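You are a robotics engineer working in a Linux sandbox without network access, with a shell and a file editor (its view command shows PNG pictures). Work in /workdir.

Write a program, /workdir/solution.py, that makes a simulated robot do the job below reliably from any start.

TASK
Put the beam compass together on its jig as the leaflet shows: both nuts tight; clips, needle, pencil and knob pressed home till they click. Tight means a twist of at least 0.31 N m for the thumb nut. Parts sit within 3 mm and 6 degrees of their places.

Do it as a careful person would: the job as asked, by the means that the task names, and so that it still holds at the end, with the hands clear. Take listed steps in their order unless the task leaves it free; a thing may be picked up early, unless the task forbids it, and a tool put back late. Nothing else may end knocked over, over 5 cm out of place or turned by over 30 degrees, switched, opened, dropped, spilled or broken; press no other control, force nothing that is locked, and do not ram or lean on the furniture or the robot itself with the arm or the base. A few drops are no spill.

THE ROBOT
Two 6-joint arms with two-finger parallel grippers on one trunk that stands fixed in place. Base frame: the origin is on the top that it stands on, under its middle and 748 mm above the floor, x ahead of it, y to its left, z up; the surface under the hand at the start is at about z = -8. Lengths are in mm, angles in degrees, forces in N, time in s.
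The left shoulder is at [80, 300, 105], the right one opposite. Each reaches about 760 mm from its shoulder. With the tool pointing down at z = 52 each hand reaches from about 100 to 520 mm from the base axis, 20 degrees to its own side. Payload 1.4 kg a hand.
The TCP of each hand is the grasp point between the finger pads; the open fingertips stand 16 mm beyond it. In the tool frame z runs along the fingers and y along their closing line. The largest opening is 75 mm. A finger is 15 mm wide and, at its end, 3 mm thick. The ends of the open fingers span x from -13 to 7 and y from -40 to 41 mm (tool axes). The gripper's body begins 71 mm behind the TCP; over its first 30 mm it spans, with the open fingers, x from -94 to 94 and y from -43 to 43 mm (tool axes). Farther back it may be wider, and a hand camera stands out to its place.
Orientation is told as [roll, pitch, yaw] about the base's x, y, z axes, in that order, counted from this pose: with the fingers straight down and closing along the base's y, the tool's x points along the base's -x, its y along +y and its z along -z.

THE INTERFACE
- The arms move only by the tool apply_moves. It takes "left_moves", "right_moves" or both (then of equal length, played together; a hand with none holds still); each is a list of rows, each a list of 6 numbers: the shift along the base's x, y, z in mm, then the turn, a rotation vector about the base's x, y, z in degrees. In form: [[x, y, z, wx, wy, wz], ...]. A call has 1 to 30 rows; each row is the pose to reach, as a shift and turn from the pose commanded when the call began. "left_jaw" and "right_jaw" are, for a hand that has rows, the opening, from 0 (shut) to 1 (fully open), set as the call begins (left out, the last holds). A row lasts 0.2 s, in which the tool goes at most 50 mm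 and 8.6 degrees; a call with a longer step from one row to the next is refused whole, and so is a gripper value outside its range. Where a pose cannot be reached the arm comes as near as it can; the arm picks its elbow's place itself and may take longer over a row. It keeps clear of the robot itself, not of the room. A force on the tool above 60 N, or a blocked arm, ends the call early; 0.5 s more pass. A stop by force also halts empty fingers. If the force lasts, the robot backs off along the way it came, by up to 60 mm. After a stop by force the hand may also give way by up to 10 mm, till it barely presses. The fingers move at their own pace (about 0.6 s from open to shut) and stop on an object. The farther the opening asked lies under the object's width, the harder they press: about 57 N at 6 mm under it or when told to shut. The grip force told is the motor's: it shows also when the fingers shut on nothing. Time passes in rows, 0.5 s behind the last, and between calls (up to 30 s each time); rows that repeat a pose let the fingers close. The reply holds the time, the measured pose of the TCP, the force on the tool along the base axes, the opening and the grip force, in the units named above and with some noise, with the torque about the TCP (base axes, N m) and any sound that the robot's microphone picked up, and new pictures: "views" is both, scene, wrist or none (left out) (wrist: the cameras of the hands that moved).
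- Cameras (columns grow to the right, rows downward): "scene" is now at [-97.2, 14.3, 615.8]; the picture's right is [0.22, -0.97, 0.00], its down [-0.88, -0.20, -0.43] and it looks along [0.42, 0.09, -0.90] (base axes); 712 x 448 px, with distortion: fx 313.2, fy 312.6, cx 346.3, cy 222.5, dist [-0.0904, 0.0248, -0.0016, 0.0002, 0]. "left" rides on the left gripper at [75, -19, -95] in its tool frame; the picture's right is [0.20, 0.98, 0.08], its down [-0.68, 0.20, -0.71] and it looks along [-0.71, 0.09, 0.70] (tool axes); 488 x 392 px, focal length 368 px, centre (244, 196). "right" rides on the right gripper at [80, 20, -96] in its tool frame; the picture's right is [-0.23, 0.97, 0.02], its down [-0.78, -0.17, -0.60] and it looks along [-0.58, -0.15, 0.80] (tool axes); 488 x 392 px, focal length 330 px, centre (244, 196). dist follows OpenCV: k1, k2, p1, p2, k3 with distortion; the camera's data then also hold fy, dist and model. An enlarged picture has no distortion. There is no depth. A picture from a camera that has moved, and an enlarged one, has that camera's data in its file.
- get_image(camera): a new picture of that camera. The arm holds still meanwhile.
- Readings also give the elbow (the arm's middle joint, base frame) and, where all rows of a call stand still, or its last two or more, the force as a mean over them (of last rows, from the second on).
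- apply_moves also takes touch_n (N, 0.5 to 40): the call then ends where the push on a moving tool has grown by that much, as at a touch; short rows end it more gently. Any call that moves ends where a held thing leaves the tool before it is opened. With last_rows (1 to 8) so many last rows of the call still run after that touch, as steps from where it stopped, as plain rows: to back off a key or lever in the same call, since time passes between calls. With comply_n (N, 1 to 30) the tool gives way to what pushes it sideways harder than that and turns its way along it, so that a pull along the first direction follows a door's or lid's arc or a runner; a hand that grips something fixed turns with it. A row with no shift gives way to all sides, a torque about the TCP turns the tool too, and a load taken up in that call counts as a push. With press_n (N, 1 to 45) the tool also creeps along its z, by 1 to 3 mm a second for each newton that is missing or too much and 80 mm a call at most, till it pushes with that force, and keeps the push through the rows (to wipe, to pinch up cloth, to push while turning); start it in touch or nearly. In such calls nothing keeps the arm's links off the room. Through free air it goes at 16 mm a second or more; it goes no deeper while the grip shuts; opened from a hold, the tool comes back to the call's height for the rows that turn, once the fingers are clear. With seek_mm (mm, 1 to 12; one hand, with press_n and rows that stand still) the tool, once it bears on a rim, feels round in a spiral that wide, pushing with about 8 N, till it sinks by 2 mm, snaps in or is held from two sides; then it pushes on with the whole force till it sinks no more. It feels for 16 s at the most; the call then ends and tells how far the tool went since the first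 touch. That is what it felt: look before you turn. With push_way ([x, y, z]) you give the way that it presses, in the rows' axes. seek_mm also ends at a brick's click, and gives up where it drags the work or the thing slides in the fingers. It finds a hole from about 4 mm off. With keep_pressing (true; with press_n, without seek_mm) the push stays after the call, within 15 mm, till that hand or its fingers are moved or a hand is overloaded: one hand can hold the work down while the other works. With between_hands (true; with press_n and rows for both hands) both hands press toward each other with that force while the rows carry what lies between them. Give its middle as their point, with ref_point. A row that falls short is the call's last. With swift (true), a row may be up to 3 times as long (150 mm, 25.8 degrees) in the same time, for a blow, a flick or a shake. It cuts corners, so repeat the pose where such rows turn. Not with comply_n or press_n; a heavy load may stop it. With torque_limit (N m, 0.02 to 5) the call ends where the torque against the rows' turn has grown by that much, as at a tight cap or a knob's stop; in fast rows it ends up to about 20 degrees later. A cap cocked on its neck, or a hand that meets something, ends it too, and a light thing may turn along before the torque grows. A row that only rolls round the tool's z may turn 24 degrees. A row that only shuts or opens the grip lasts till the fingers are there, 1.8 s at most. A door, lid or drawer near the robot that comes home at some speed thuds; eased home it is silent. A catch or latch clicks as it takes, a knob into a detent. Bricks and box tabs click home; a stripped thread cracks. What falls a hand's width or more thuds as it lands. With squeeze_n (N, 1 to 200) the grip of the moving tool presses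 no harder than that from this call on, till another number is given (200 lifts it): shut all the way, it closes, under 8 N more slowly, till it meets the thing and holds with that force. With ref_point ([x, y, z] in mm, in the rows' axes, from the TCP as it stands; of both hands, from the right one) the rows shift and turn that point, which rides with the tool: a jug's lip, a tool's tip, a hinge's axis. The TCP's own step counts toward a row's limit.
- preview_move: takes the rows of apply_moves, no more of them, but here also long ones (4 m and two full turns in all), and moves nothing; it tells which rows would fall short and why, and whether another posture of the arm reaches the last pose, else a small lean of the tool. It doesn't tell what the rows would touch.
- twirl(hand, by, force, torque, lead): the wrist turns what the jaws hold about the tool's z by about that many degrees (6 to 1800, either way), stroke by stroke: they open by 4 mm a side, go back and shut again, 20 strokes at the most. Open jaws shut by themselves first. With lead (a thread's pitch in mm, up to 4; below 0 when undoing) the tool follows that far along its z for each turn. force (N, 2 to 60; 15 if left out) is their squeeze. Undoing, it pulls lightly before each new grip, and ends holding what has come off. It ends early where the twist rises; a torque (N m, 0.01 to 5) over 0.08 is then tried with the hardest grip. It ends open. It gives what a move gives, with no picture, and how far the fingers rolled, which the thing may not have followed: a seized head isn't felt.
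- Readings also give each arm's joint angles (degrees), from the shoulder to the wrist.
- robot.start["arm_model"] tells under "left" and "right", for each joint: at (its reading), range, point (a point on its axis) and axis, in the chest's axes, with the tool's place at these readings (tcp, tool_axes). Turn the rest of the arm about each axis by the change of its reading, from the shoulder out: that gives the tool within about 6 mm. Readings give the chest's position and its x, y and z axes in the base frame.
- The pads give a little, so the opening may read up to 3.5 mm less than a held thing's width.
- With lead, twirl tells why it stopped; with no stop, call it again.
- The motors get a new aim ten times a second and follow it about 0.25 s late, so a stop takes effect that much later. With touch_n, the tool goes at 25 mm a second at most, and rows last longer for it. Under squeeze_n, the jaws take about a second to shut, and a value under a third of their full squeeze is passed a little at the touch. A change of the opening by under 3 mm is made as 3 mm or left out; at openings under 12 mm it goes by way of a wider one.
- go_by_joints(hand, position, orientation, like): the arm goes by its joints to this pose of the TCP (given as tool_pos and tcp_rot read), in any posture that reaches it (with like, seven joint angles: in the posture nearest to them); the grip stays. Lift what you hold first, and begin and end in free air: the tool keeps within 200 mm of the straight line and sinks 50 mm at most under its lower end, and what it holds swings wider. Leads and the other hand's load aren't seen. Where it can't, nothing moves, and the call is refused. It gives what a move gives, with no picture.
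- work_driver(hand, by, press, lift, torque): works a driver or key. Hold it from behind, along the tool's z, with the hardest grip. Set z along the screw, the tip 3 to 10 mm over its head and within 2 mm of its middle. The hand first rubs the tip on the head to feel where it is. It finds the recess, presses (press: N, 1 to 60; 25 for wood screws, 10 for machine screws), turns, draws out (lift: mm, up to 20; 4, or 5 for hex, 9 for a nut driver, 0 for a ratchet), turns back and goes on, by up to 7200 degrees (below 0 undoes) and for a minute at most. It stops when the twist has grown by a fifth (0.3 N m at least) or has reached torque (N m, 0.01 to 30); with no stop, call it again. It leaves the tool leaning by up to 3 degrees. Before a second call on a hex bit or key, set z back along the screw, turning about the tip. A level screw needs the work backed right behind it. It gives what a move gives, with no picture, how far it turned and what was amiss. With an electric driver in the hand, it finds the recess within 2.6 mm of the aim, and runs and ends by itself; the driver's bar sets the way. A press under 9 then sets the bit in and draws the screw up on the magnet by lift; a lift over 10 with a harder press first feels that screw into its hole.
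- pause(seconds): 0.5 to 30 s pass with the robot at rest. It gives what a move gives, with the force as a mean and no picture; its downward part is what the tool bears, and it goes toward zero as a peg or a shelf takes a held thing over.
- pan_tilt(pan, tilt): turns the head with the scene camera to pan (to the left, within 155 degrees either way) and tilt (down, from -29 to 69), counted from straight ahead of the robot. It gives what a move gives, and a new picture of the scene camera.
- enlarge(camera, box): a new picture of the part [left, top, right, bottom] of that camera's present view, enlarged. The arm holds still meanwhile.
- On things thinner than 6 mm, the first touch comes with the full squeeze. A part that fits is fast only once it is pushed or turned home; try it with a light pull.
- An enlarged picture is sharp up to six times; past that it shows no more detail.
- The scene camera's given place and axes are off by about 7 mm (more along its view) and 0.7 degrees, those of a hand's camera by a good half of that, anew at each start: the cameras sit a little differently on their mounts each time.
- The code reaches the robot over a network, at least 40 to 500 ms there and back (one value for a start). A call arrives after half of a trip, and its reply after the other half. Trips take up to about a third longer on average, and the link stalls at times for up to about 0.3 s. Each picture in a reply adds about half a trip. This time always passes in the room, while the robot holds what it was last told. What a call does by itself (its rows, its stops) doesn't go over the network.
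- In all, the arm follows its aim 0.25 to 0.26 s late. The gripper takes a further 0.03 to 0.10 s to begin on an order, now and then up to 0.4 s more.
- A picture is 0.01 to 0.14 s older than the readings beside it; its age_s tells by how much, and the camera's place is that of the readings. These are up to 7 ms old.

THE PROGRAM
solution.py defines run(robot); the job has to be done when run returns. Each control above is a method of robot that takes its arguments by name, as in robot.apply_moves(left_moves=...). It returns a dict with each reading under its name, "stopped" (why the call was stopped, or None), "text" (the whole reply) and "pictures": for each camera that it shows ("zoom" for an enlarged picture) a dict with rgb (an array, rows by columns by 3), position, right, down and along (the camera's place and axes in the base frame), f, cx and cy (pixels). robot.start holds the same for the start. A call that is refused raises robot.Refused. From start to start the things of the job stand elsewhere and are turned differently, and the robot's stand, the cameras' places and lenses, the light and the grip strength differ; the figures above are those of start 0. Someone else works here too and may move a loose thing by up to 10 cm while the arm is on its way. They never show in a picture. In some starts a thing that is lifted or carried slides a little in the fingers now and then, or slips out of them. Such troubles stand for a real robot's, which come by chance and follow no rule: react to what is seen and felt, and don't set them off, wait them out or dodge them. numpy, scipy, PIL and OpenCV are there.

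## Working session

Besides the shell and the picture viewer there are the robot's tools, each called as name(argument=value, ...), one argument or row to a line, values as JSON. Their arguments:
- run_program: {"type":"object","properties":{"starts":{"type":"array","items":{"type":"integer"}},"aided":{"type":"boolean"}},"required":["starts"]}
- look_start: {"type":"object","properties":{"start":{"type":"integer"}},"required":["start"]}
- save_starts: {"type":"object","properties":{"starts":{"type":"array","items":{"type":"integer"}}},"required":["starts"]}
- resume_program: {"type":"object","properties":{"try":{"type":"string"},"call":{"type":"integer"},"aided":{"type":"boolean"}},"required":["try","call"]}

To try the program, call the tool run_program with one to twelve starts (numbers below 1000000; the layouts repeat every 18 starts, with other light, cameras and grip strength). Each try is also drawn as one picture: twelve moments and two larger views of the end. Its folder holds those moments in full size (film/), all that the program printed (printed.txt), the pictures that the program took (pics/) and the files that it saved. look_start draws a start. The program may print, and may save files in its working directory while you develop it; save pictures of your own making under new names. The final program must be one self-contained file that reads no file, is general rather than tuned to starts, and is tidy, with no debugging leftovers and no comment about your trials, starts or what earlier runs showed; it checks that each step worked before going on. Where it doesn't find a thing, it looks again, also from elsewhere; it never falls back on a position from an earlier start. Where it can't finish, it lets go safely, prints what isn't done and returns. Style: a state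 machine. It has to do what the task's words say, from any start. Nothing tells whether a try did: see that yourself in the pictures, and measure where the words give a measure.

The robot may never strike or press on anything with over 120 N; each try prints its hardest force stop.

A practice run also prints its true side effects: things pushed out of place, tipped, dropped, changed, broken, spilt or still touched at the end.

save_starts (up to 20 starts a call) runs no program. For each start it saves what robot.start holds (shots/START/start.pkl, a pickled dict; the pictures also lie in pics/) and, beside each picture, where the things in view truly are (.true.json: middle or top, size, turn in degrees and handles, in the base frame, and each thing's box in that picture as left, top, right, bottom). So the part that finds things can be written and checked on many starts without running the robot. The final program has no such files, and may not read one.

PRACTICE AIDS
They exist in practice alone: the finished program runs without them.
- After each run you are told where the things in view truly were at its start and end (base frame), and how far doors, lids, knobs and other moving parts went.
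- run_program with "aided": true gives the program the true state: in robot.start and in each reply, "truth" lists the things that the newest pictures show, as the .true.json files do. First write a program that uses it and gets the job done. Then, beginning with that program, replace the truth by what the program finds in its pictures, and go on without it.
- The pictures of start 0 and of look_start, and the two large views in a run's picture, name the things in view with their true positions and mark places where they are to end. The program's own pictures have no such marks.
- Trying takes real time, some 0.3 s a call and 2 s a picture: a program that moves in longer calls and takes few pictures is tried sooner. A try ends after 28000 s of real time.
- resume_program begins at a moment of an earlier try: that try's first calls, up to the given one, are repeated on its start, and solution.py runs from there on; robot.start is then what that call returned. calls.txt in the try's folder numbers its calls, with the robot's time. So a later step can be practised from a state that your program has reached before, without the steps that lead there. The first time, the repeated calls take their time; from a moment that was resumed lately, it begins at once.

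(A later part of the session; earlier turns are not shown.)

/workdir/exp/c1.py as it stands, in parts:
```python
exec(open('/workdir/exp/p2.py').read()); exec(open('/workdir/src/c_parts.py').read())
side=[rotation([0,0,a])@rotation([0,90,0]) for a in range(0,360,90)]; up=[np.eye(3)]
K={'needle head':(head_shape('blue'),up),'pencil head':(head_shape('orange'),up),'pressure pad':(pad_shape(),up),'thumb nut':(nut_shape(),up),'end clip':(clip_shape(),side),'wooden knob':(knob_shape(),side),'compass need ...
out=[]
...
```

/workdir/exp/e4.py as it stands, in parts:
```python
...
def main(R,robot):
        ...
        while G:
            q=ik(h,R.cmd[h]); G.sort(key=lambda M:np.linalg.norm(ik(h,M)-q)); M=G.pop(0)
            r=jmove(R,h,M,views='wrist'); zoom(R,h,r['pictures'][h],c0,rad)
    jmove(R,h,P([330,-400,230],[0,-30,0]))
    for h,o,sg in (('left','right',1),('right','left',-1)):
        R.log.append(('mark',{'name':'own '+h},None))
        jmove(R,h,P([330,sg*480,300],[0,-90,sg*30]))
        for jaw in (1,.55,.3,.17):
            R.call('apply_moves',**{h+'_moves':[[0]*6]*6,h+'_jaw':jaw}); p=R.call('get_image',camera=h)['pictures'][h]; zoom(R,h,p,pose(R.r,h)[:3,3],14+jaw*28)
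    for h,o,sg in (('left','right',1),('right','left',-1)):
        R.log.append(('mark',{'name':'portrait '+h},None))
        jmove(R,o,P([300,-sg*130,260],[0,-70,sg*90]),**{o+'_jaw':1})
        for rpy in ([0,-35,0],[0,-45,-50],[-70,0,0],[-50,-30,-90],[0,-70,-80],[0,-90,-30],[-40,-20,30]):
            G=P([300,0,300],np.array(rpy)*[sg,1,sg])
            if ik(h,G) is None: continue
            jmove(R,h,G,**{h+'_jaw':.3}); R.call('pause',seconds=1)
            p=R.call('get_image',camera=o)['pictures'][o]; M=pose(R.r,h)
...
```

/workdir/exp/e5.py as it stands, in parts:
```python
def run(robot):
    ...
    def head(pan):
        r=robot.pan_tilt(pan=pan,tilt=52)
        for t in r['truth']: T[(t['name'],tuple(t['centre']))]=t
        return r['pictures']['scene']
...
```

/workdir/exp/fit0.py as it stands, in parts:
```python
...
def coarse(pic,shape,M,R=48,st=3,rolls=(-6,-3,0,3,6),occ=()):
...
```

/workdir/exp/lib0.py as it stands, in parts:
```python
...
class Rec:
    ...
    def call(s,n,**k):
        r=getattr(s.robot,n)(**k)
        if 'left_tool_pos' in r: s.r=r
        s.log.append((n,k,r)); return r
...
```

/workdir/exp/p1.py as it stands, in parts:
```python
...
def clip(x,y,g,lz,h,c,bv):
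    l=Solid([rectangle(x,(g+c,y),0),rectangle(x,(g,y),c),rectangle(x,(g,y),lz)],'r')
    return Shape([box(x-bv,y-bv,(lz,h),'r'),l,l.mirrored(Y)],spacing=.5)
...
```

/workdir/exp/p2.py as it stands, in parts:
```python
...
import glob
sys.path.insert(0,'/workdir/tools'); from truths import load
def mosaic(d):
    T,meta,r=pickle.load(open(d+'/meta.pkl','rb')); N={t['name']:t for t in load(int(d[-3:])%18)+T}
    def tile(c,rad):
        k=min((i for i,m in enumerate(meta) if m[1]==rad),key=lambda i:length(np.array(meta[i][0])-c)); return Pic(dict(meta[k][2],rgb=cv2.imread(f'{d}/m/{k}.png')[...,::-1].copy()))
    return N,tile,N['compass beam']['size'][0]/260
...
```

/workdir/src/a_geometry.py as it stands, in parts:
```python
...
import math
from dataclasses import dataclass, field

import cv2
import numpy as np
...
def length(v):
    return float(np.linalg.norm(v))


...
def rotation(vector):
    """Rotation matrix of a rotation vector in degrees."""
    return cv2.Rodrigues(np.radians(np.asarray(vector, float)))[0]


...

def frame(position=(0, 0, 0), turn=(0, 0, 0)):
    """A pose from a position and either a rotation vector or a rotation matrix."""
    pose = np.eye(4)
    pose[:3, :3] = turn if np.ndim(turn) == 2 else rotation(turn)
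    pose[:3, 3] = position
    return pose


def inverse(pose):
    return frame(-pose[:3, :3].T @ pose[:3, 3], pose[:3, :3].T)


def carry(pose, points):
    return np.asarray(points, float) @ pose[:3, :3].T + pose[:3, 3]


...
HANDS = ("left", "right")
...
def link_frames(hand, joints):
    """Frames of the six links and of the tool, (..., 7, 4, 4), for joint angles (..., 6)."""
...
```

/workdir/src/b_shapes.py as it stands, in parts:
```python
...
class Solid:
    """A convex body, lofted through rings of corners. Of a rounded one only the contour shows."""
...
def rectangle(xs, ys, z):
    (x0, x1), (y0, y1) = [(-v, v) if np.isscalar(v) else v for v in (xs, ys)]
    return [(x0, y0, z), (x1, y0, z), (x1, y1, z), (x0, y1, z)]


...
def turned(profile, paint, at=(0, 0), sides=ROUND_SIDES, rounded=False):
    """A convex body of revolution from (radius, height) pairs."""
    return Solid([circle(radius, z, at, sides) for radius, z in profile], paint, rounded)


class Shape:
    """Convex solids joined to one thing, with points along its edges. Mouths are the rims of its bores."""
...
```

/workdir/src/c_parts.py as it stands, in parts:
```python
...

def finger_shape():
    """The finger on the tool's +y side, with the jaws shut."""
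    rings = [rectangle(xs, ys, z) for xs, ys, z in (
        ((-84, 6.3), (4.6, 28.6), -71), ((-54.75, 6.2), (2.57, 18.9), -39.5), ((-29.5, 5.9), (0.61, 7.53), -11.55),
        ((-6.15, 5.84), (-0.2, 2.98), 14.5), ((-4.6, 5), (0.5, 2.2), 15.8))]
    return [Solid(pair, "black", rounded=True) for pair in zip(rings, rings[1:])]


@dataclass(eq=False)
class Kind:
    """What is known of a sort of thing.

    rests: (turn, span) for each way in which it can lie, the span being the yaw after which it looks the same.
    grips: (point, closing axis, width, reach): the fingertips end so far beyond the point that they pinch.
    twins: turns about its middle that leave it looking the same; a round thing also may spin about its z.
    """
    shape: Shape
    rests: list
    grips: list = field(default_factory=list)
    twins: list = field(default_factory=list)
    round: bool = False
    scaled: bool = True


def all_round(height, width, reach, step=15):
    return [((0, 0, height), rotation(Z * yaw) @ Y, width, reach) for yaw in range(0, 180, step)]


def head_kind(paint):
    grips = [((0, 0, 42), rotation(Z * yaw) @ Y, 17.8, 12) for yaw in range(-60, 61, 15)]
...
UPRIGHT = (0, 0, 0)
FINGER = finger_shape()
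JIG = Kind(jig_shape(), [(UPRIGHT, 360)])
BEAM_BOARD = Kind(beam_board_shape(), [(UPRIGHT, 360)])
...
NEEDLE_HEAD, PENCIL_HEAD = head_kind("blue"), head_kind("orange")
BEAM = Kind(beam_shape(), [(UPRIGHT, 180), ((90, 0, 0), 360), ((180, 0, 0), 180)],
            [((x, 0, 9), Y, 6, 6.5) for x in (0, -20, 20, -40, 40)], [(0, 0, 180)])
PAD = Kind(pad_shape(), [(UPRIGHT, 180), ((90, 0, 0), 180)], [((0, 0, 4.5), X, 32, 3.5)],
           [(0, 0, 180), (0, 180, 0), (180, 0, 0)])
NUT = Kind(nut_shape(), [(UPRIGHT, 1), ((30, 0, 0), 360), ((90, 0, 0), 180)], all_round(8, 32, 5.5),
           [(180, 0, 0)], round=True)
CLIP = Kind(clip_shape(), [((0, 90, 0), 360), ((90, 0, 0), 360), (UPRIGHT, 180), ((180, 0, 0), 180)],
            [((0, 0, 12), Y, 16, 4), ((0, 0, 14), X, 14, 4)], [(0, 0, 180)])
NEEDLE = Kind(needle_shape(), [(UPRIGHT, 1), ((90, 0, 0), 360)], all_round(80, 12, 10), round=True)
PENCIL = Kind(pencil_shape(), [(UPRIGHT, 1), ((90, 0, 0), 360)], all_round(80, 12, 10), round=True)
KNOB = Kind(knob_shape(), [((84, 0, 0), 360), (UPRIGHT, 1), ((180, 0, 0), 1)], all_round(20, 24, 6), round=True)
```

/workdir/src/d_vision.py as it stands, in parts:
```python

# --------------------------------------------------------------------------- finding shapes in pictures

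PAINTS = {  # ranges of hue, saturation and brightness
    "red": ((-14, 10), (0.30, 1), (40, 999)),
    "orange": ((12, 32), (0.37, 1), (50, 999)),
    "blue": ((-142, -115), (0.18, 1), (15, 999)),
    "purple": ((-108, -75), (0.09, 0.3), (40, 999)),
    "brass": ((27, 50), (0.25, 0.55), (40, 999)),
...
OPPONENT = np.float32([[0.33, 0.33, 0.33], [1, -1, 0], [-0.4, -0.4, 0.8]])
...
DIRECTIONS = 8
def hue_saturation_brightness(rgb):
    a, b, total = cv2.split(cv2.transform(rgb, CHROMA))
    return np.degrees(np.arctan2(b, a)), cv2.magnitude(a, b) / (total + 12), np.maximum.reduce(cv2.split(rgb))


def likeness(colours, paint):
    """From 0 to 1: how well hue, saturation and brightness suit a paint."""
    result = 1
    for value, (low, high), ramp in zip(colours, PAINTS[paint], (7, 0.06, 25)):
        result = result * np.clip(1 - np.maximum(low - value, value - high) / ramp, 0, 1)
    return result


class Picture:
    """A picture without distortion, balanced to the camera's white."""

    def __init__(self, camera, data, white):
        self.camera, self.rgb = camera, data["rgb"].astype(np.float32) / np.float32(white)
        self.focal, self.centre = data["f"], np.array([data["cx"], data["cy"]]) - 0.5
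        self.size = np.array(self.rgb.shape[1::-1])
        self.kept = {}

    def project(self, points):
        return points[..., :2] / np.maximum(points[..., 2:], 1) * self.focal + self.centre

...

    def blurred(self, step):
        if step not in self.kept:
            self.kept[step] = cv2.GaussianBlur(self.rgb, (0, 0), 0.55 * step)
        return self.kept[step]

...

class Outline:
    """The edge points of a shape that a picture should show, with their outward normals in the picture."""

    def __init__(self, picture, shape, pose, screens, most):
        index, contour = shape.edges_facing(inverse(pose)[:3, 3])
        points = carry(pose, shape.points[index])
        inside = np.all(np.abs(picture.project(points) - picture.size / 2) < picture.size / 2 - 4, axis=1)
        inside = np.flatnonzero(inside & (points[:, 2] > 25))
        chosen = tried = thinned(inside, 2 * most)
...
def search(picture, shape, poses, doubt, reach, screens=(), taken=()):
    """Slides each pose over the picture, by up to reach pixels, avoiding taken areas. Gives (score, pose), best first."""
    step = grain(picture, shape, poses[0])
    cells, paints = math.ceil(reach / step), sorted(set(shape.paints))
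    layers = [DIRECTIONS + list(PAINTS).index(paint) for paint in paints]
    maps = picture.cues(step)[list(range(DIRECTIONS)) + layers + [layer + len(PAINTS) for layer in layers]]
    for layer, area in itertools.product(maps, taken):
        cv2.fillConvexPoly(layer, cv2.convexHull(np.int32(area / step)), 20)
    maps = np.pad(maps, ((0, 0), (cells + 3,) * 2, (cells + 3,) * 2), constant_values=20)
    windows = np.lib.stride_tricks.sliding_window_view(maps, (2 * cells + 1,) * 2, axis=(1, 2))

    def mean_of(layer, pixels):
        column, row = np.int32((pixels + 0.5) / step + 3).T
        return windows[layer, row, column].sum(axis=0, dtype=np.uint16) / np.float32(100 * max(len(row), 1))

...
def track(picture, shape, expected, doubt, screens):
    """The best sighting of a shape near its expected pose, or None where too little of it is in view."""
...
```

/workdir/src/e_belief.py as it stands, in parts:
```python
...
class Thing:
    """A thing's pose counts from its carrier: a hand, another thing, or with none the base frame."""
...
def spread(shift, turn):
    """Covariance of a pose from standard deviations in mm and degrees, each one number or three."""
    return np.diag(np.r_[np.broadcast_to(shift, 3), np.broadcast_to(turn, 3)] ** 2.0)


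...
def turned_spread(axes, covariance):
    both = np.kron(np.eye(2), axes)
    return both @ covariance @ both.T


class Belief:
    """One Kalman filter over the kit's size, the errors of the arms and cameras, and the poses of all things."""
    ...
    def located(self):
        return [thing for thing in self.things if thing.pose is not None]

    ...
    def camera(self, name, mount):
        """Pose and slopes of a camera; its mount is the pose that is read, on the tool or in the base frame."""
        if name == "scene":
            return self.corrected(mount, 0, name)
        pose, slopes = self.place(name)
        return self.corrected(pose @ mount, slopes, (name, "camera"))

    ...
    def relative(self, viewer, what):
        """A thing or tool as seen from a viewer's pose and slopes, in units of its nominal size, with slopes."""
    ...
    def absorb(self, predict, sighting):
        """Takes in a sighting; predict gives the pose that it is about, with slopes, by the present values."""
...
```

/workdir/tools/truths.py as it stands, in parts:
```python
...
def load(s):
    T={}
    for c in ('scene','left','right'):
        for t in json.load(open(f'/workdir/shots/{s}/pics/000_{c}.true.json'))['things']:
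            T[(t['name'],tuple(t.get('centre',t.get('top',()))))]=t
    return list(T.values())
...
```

```bash
cd /workdir && export OMP_NUM_THREADS=1 && python - <<'E'
s=open('src/d_vision.py').read()
s=s.replace('''        self.camera, self.rgb = camera, data["rgb"].astype(np.float32) / np.float32(white)
''','''        self.camera, self.rgb, self.white = camera, data["rgb"], np.float32(white)
        self.mount = mount
''').replace("def __init__(self, camera, data, white):","def __init__(self, camera, data, white, mount):").replace("        self.kept = {}\n","")
a=s.index("    def blurred"); b=s.index("class Outline")
s=s[:a]+'''    @lru_cache(maxsize=6)
    def blurred(self, step):
        return cv2.GaussianBlur(cv2.transform(np.float32(self.rgb), np.diag(1 / self.white)), (0, 0), 0.55 * step)

    @lru_cache(maxsize=2)
    def cues(self, step, paints):
        """Reduced maps, from 0 to 100: edges of each direction, then likeness to each paint, then unlikeness."""
        small = cv2.resize(self.blurred(step), None, fx=1 / step, fy=1 / step, interpolation=cv2.INTER_LINEAR)
        image = cv2.transform(small, OPPONENT)
        across, down = cv2.Sobel(image, -1, 1, 0) / 4, cv2.Sobel(image, -1, 0, 1) / 4
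        xx, xy, yy = (cv2.transform(a * b, np.ones((1, 3))) / (image[..., 0] + 30) ** 2
                      for a, b in ((across, across), (across, down), (down, down)))
        maps = []
        for angle in np.arange(DIRECTIONS) * math.pi / DIRECTIONS:
            cos, sin = math.cos(angle), math.sin(angle)
            energy = np.maximum(3 * (cos * cos * xx + 2 * cos * sin * xy + sin * sin * yy) - 2 * (xx + yy), 0)
            maps.append(energy / (energy + 0.15 ** 2))
        colours = hue_saturation_brightness(small)
        alike = [likeness(colours, paint) for paint in paints]
        return np.uint8(np.array(maps + alike + [1 - each for each in alike]) * 100)


'''+s[b:]
s=s.replace('''    layers = [DIRECTIONS + list(PAINTS).index(paint) for paint in paints]
    maps = picture.cues(step)[list(range(DIRECTIONS)) + layers + [layer + len(PAINTS) for layer in layers]]
''','''    maps = picture.cues(step, tuple(paints)).copy()
''')
open('src/d_vision.py','w').write(s)
s=open('src/a_geometry.py').read()
open('src/a_geometry.py','w').write(s.replace("from dataclasses import dataclass, field\n","from dataclasses import dataclass, field\nfrom functools import lru_cache\n"))
s=open('src/c_parts.py').read()
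s=s.replace('''    scaled: bool = True
''','''    scaled: bool = True

    def resting(self, turn, yaw, spot, size):
        """The pose in which the thing, so turned, has its middle over the spot and its lowest point at that height."""
        axes = rotation(Z * yaw) @ rotation(turn)
        offset = axes @ self.shape.middle * (1, 1, 0) + Z * (self.shape.corners @ axes[2]).min()
        return frame(np.asarray(spot) - offset * size, axes)
''').replace("FINGER = finger_shape()\n","")
a=s.index("def finger_shape"); b=s.index("@dataclass")
s=s[:a]+s[b:]
s+='''

# --------------------------------------------------------------------------- the robot's own body

FINGER_SECTIONS = (((-84, 6.3), (4.6, 28.6), -71), ((-54.75, 6.2), (2.57, 18.9), -39.5),
                   ((-29.5, 5.9), (0.61, 7.53), -11.55), ((-6.15, 5.84), (-0.2, 2.98), 14.5),
                   ((-4.6, 5), (0.5, 2.2), 15.8))
FINGERTIP, WIDEST_OPENING = 16.0, 75.0


def finger_solids(opening, side):
    rings = [(np.array(rectangle(*section)) + Y * opening / 2) * (1, side, 1) for section in FINGER_SECTIONS]
    return [Solid(pair, "black", rounded=True) for pair in zip(rings, rings[1:])]


FINGERS = {side: Shape(finger_solids(0, side), spacing=20) for side in (-1, 1)}
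CAMERA_BODY = Shape([box(16, 16, (-30, -1), "black")], spacing=20)
ARM_BODY = {
    1: Shape([box(40, 40, (-30, 300), "paper")], spacing=50),
    2: Shape([box((-30, 275), 38, (15, 95), "paper")], spacing=50),
    3: Shape([box((-35, 70), 35, (-105, 30), "black")], spacing=50),
    6: Shape([box((-94, 14), 43, (-101, -71), "black"), turned([(33, -185), (33, -101)], "black", (-44, 0))],
             spacing=50),
}
'''
open('src/c_parts.py','w').write(s)
E
cat > src/f_eyes.py <<'E'


# --------------------------------------------------------------------------- looking

CELL = 200
CELLS = [np.array([x, y, 0.0]) for x in (200, 400, 600) for y in range(-500, 701, CELL)]
SURE, SEEN = 0.66, 0.5


def camera_pose(data):
    left, _, right = np.linalg.svd(np.c_[data["right"], data["down"], data["along"]])
    return frame(data["position"], left @ right)


def white_of(rgb):
    """The camera's colour cast, from the greyish pixels of a picture."""
    pixels, white = np.float32(rgb[::4, ::4]), np.ones(3, np.float32)
    for limit in (0.1, 0.05, 0.04):
        _, saturation, brightness = hue_saturation_brightness(pixels / white)
        grey = pixels[(saturation < limit) & (brightness > 65) & (brightness < 235)]
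        if len(grey) > 200:
            white = np.median(grey / grey.mean(axis=1, keepdims=True), axis=0)
    return white


class Eyes:
    """Takes pictures, finds things in them and tells the belief."""

    def __init__(self, link, belief):
        self.link, self.belief, self.tiles = link, belief, {}
        self.lens = dict(link.reading["pictures"])
        self.white = {camera: white_of(data["rgb"]) for camera, data in self.lens.items()}
        self.mount = {hand: inverse(link.tool(hand)) @ camera_pose(self.lens[hand]) for hand in HANDS}
        self.mount["scene"] = camera_pose(self.lens["scene"])

    def turn_head(self, point):
        offset = point - self.mount["scene"][:3, 3]
        pan, tilt = np.degrees([math.atan2(offset[1], offset[0]), math.atan2(-offset[2], length(offset[:2]))])
        self.lens["scene"] = self.link.call("pan_tilt", pan=float(pan), tilt=float(min(tilt, 66)))["pictures"]["scene"]
        self.mount["scene"] = camera_pose(self.lens["scene"])

    def balance(self, camera):
        self.white[camera] = white_of(self.link.call("get_image", camera=camera)["pictures"][camera]["rgb"])

    def pixels(self, camera, points):
        """Where points lie in a camera's plain picture, and its pixels per mm there."""
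        lens = self.lens[camera]
        seen = carry(inverse(self.belief.camera(camera, self.mount[camera])[0]), np.atleast_2d(points))
        depth = np.maximum(seen[:, 2:], 30)
        flat = seen[:, :2] / depth
        (k1, k2), square = lens.get("dist", (0, 0))[:2], np.minimum(np.sum(flat ** 2, axis=1, keepdims=True), 2)
        return flat * (1 + k1 * square + k2 * square ** 2) * lens["f"] + (lens["cx"], lens["cy"]), lens["f"] / depth

    def snap(self, camera, points, border):
        """An enlarged picture of the points, with a border of so many mm."""
        size = np.array(self.lens[camera]["rgb"].shape[1::-1])
        pixels, per_mm = self.pixels(camera, points)
        if camera == "scene" and np.any(np.abs(pixels - size / 2) + border * per_mm > size / 2):
            self.turn_head(np.atleast_2d(points).mean(axis=0))
            pixels, per_mm = self.pixels(camera, points)
        low, high = np.clip([(pixels - border * per_mm).min(axis=0), (pixels + border * per_mm).max(axis=0)], 0, size)
        half = size / 2 * np.clip(((high - low) / size).max(), 1 / 6, 1)
        middle = np.clip((low + high) / 2, half, size - half)
        reply = self.link.call("enlarge", camera=camera, box=[round(v) for v in np.r_[middle - half, middle + half]])
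        return Picture(camera, reply["pictures"]["zoom"], self.white[camera], self.mount[camera])

    def viewer(self, picture):
        return self.belief.camera(picture.camera, picture.mount)

    def body(self, hand):
        """(shape, pose) of the pieces of an arm, the fingers first."""
        tool, frames = self.belief.pose(hand), link_frames(hand, self.belief.joints[hand])
        pieces = [(shape, tool @ frame(Y * side * self.link.opening(hand) / 2)) for side, shape in FINGERS.items()]
        pieces += [(shape, tool if link == 6 else frames[link]) for link, shape in ARM_BODY.items()]
        return pieces + [(CAMERA_BODY, tool @ self.mount[hand])]

    def screens(self, picture, thing, pose):
        """What may stand between the camera and a thing that has this pose before it."""
        eye, size = inverse(self.viewer(picture)[0]), self.belief.size(thing)
        bodies = [(other.kind.shape, self.belief.pose(other), self.belief.size(other), 0.5)
                  for other in self.belief.located() if other is not thing]
        for hand in HANDS:
            own = hand == picture.camera
            bodies += [(shape, place, 1, (0.7 if own else 1.5) if k < 2 else 5)
                       for k, (shape, place) in enumerate(self.body(hand)[:2 if own else None])]
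        target, screens = carry(pose, thing.kind.shape.middle) * size, []
        for shape, place, scale, grown in bodies:
            seen = eye @ place
            middle = carry(seen, shape.middle * scale)
            nearest = target * np.clip(middle @ target / (target @ target), 0, 1)
            if length(middle - nearest) < shape.radius * scale + thing.kind.shape.radius * size + 15:
                screens.append((shape, np.diag([1 / scale] * 3 + [1]) @ inverse(seen) @ np.diag([size] * 3 + [1]), grown))
        return screens

    def corners(self, thing):
        return carry(self.belief.pose(thing), thing.kind.shape.corners * self.belief.size(thing))

    def sight(self, picture, thing):
        expected, slopes = self.belief.relative(self.viewer(picture), thing)
        doubt = self.belief.doubt(slopes) + spread(0.1, 0.05)
        return track(picture, thing.kind.shape, expected, doubt, self.screens(picture, thing, expected))

    def observe(self, picture, thing):
        """Looks for a thing near where it is believed to be. True if seen, False if missing, None if out of sight."""
        sighting = self.sight(picture, thing)
        if sighting is None or sighting.share < 0.12:
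            return None
        if sighting.score < SEEN:
            return False if sighting.share > 0.3 else None
        self.belief.absorb(lambda: self.belief.relative(self.viewer(picture), thing), sighting)
        return True

    def look(self, camera, things, border=15):
        """Takes one picture of these things and observes each."""
        picture = self.snap(camera, np.vstack([self.corners(thing) for thing in things]), border)
        return [self.observe(picture, thing) for thing in things]

    def look_at_fingers(self, hand):
        """Learns how a hand's camera sits on it, from the fingers in its picture."""
        opening = self.link.opening(hand)
        shape = Shape(finger_solids(opening, 1) + finger_solids(opening, -1), spacing=1)
        tips = [(0, side * opening / 2, z) for side in (-1, 1) for z in (-20, FINGERTIP)]
        picture = self.snap(hand, carry(self.belief.pose(hand), tips), 14)
        expected, slopes = self.belief.relative(self.viewer(picture), hand)
        sighting = track(picture, shape, expected, self.belief.doubt(slopes) + spread(0.1, 0.05), [])
        if sighting is None or sighting.edges < SEEN:
            return False
        self.belief.absorb(lambda: self.belief.relative(self.viewer(picture), hand), sighting)
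        return True

    def tile(self, cell, radius):
        if (*cell[:2], radius) not in self.tiles:
            self.tiles[(*cell[:2], radius)] = self.snap("scene", cell, radius)
        return self.tiles[(*cell[:2], radius)]

    def guesses(self, picture, thing, spot, rests, reach, screened):
        """(score, pose in the base frame) of the ways in which a thing may lie near a spot, best first."""
        kind, eye = thing.kind, self.viewer(picture)[0]
        unsure = kind.scaled and self.belief.covariance[0, 0] > 0.02 ** 2
        taken = [picture.project(carry(inverse(eye), self.corners(other)))
                 for other in self.belief.located() if other.kind is kind and other is not thing]
        doubt, found = turned_spread(eye[:3, :3].T, spread((1, 1, 0.01), 0.001)), []
        for size, (turn, span) in itertools.product((0.95, 1, 1.05) if unsure else (self.belief.size(thing),), rests):
            yaws = np.arange(0, span, np.clip(450 / kind.shape.radius, 3, 15))
            poses = [inverse(eye) @ kind.resting(turn, yaw, spot, size) for yaw in yaws]
            poses = [frame(pose[:3, 3] / size, pose[:3, :3]) for pose in poses]
            screens = self.screens(picture, thing, poses[0]) if screened else []
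            pixels = reach * picture.focal / carry(inverse(eye), spot)[2]
            found += [(score, eye @ frame(pose[:3, 3] * size, pose[:3, :3]))
                      for score, pose in search(picture, kind.shape, poses, doubt, pixels, screens, taken)[:4]]
        return sorted(found, key=lambda each: -each[0])

    def examine(self, thing, pose, floor):
        """Takes a close look at a guess. Gives the best score, with the picture and the starting pose that had it."""
        shape, large = thing.kind.shape, thing.kind.shape.radius > 100
        picture = self.snap("scene", carry(pose, shape.corners), 30)
        spot = np.r_[carry(pose, shape.middle)[:2], floor]
        starts = [pose] + [start for _, start in self.guesses(picture, thing, spot, thing.kind.rests, 18, not large)[:5]]
        results = []
        for start in starts:
            self.suppose(thing, start)
            sighting = self.sight(picture, thing)
            results.append((sighting.score if sighting and sighting.share > 0.3 else 0, picture, start))
        thing.pose = None
        return max(results, key=lambda each: each[0])

    def suppose(self, thing, pose):
        tilt = min(8, 300 / thing.kind.shape.radius)
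        self.belief.put(thing, pose, spread((10, 10, 6), tilt if thing.kind.grips else (0.05, 0.05, 3)))

    def find(self, thing, near, floor):
        """Searches the table for a thing, beginning near a point. floor is about the height of its underside."""
        thing.pose, rests = None, thing.kind.rests
        radius, weak, results = 170 if thing.kind.shape.radius < 100 else 280, [], [(0, None, None)]
        cells = sorted(CELLS, key=lambda cell: length((cell - near)[:2]))
        for cell, rest in sorted(itertools.product(range(len(cells)), range(len(rests))), key=lambda k: k[0] + 4 * k[1]):
            spot = cells[cell] + Z * floor
            for score, pose in self.guesses(self.tile(spot, radius), thing, spot, [rests[rest]], 0.7 * CELL, False)[:1]:
                if score > 0.6:
                    results.append(self.examine(thing, pose, floor))
                else:
                    weak.append((score, pose))
            if results[-1][0] > SURE:
                break
        else:
            results += [self.examine(thing, pose, floor) for _, pose in sorted(weak, key=lambda each: -each[0])[:6]]
        score, picture, start = max(results, key=lambda each: each[0])
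        if score < SEEN + 0.05:
            return False
        self.suppose(thing, start)
        return self.observe(picture, thing)
E
cat > exp/d1.py <<'E'
# offline detection test on the mosaics
import pickle,glob,sys,time
for f in sorted(glob.glob('/workdir/src/[a-f]_*.py')): exec(compile(open(f).read(),f,'exec'))
np.set_printoptions(precision=2,suppress=True,linewidth=190)
sys.path.insert(0,'/workdir/tools'); from truths import load
class Fake(Eyes):
    def __init__(s,d,belief):
        s.T,s.meta,r=pickle.load(open(d+'/meta.pkl','rb')); s.d=d; s.belief=belief; s.tiles={}; s.log=[]
        k=[i for i,m in enumerate(s.meta) if m[:2]==((200,-100,10),280)][0]; s.w=white_of(s.rgb(k))
    def rgb(s,k): return cv2.imread(f'{s.d}/m/{k}.png')[...,::-1].copy()
    def body(s,h): return []
    def snap(s,cam,pts,border):
        pts=np.atleast_2d(pts)
        def cost(i):
            c,rad,p=s.meta[i]
            if len(pts)==1: return (rad!=border)*1e4+length(pts[0]-c)
            q=carry(inverse(s.belief.camera('scene',camera_pose(p))[0]),pts); uv=q[:,:2]/q[:,2:]*p['f']+[p['cx'],p['cy']]; e=(abs(uv-[356,224])/[356,224]).max()
            return (e>.95)*1e4*e+rad+e
        k=min(range(len(s.meta)),key=cost); return Picture('scene',dict(s.meta[k][2],rgb=s.rgb(k)),s.w,camera_pose(s.meta[k][2]))
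    def guesses(s,*a):
        g=Eyes.guesses(s,*a)
        if not a[-1] and a[-2]>50 and g: s.coarse[id(g[0][1])]=g[0]
        return g
    def examine(s,t,pose,fl):
        r=Eyes.examine(s,t,pose,fl); s.log.append((s.coarse[id(pose)][0],r[0],carry(r[2],t.kind.shape.middle),r[1])); return r
def overlay(E,pic,t,size=150):
    M,_=E.belief.relative(E.viewer(pic),t); o=Outline(pic,t.kind.shape,M,E.screens(pic,t,M),2000); im=pic.rgb.copy()
    if not len(o): return np.zeros((size,size,3),np.uint8)
    c=(o.pixels.min(0)+o.pixels.max(0))/2; k=size/(np.ptp(o.pixels,axis=0).max()*1.25+6); im=cv2.warpAffine(im,np.c_[np.eye(2)*k,size/2-c*k],(size,size))
    q=np.round((o.pixels-c)*k+size/2).astype(int); im[q[:,1],q[:,0]]=(0,255,0); return im
K=[('compass jig',JIG,0),('beam board',BEAM_BOARD,270),('needle head',NEEDLE_HEAD,-200),('pencil head',PENCIL_HEAD,-250),('pressure pad',PAD,-250),('pressure pad',PAD,-250),('thumb nut',NUT,-250),('thumb nut',NUT,-250),('holder pencil',PENCIL,270),('compass needle',NEEDLE,270),('end clip',CLIP,230),('end clip',CLIP,230),('wooden knob',KNOB,200),('compass beam',BEAM,300)]
rows=[]
for st in sys.argv[2:]:
    d=glob.glob(f'/workdir/runs/01[01]_start{st}')[0]; things=[Thing(n,k) for n,k,_ in K]; B=Belief(things); E=Fake(d,B); T=E.T+load(int(st)%18); out=[]; ims=[]; t00=time.process_time()
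    for t,(_,_,off) in zip(things,K):
        E.log=[];E.coarse={}; t0=time.process_time(); J=B.pose(things[0]) if off else frame((300,0,-5))
        ok=E.find(t,carry(J,(off,0,0)),J[2,3]+(8 if t.kind.grips else 0))
        err=lambda c:min([length(c-u['centre']) for u in T if u['name']==t.name],default=-1)
        e=err(carry(B.pose(t),t.kind.shape.middle*B.scale)) if ok else 999; b=max(E.log,key=lambda l:l[1])
        out.append(f"{t.name.split()[1][:4]} {b[0]*100:.0f}/{b[1]*100:.0f}"+(f" E{e:.0f}" if e>15 else '')+(f" n{len(E.log)} f{max([l[1] for l in E.log if err(l[2])>25],default=0)*100:.0f}" if len(E.log)>1 else '')+(f" {time.process_time()-t0:.0f}s" if time.process_time()-t0>3 else ''))
        ims.append(overlay(E,b[3],t,130) if ok else np.zeros((130,130,3),np.uint8))
    print(st,f'{B.scale:.3f} {time.process_time()-t00:.0f}s',' | '.join(out),flush=True); rows.append(np.hstack(ims))
cv2.imwrite(sys.argv[1],np.vstack(rows)[...,::-1])
E
(python exp/d1.py tmp/a.png 108 109 111 114 & python exp/d1.py tmp/b.png 117 118 120 122; wait)
```

```text
117 0.959 15s jig 74/88 E21 4s | boar 54/77 n6 f0 4s | head 66/83 E20 | head 65/80 E26 | pad 70/85 E29 | pad 71/89 E32 | nut 78/88 E15 | nut 76/80 E18 | penc 56/25 E999 n6 f25 | need 64/67 E370 | clip 69/84 E15 | clip 64/80 E16 | knob 69/77 n2 f42 | beam 70/75 E285
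108 1.038 23s jig 66/87 | boar 50/72 n6 f63 4s | head 66/76 | head 61/78 | pad 59/80 E17 n6 f46 | pad 57/79 E19 n6 f45 | nut 68/85 | nut 70/89 | penc 51/56 E29 n6 f56 | need 64/67 E416 n8 f67 | clip 60/77 | clip 63/85 E15 | knob 65/63 n12 f48 3s | beam 62/75 E18
118 0.931 24s jig 63/85 | boar 52/65 n6 f62 5s | head 76/78 | head 63/77 | pad 60/85 n7 f18 | pad 57/82 n7 f20 | nut 82/86 | nut 71/88 | penc 56/58 n6 f24 | need 63/64 E321 n18 f64 6s | clip 67/69 | clip 61/82 | knob 73/80 | beam 61/88
109 1.016 29s jig 67/82 | boar 55/77 n6 f30 4s | head 69/72 E19 | head 74/84 E19 | pad 67/77 E27 | pad 57/77 E25 n7 f77 | nut 75/85 E15 | nut 71/91 | penc 48/76 n7 f26 3s | need 70/57 E374 n19 f57 6s | clip 69/71 n2 f0 | clip 64/63 n16 f13 8s | knob 73/82 | beam 65/87
120 0.924 22s jig 66/84 | boar 47/74 n6 f27 5s | head 66/80 | head 62/79 | pad 61/84 | pad 61/85 | nut 82/78 | nut 67/93 | penc 54/85 n6 f17 | need 63/54 E999 n18 f54 6s | clip 78/85 | clip 71/72 | knob 65/49 E999 n13 f49 | beam 69/79 E322
111 0.963 22s jig 67/87 | boar 49/70 n6 f27 5s | head 70/86 | head 74/81 | pad 59/84 n8 f59 3s | pad 57/84 n7 f58 3s | nut 83/82 | nut 79/86 | penc 54/80 n6 f70 | need 62/68 E382 n4 f68 | clip 64/68 | clip 81/72 | knob 62/82 n3 f30 | beam 69/70 E221 n2 f70
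114 1.036 17s jig 60/86 | boar 53/74 n6 f62 5s | head 70/89 | head 61/72 | pad 68/85 | pad 66/87 | nut 78/67 | nut 77/73 | penc 56/71 n6 f16 | need 67/68 E449 n9 f68 3s | clip 62/82 | clip 74/84 | knob 75/85 E15 n2 f30 | beam 64/72 E333 n2 f72
122 0.929 32s jig 51/79 n6 f0 13s | boar 59/73 n6 f31 5s | head 68/84 | head 68/83 | pad 64/82 | pad 63/85 | nut 86/81 | nut 81/82 | penc 54/85 n6 f22 3s | need 63/54 E999 n22 f54 7s | clip 68/78 | clip 70/83 | knob 73/82 | beam 66/69 E16
```

```bash
cd /workdir && ls && wc -l src/* exp/* tools/*
```

```text
exp
pics
runs
shots
solution.py
src
start0
tmp
tools
   132 src/a_geometry.py
   133 src/b_shapes.py
   153 src/c_parts.py
   239 src/d_vision.py
   182 src/e_belief.py
   191 src/f_eyes.py
    43 exp/c1.py
    43 exp/d1.py
    21 exp/e1.py
    29 exp/e2.py
    38 exp/e3.py
    61 exp/e4.py
    18 exp/e5.py
   108 exp/fit0.py
    46 exp/g1.py
    45 exp/g2.py
    10 exp/j1.py
    25 exp/j2.py
     7 exp/j3.py
    30 exp/k1.py
    24 exp/k2.py
    80 exp/lib0.py
     6 exp/p0.py
    33 exp/p1.py
    18 exp/p2.py
    19 exp/p3.py
    11 exp/t.py
    16 tools/mont.py
    13 tools/truths.py
  1774 total
```

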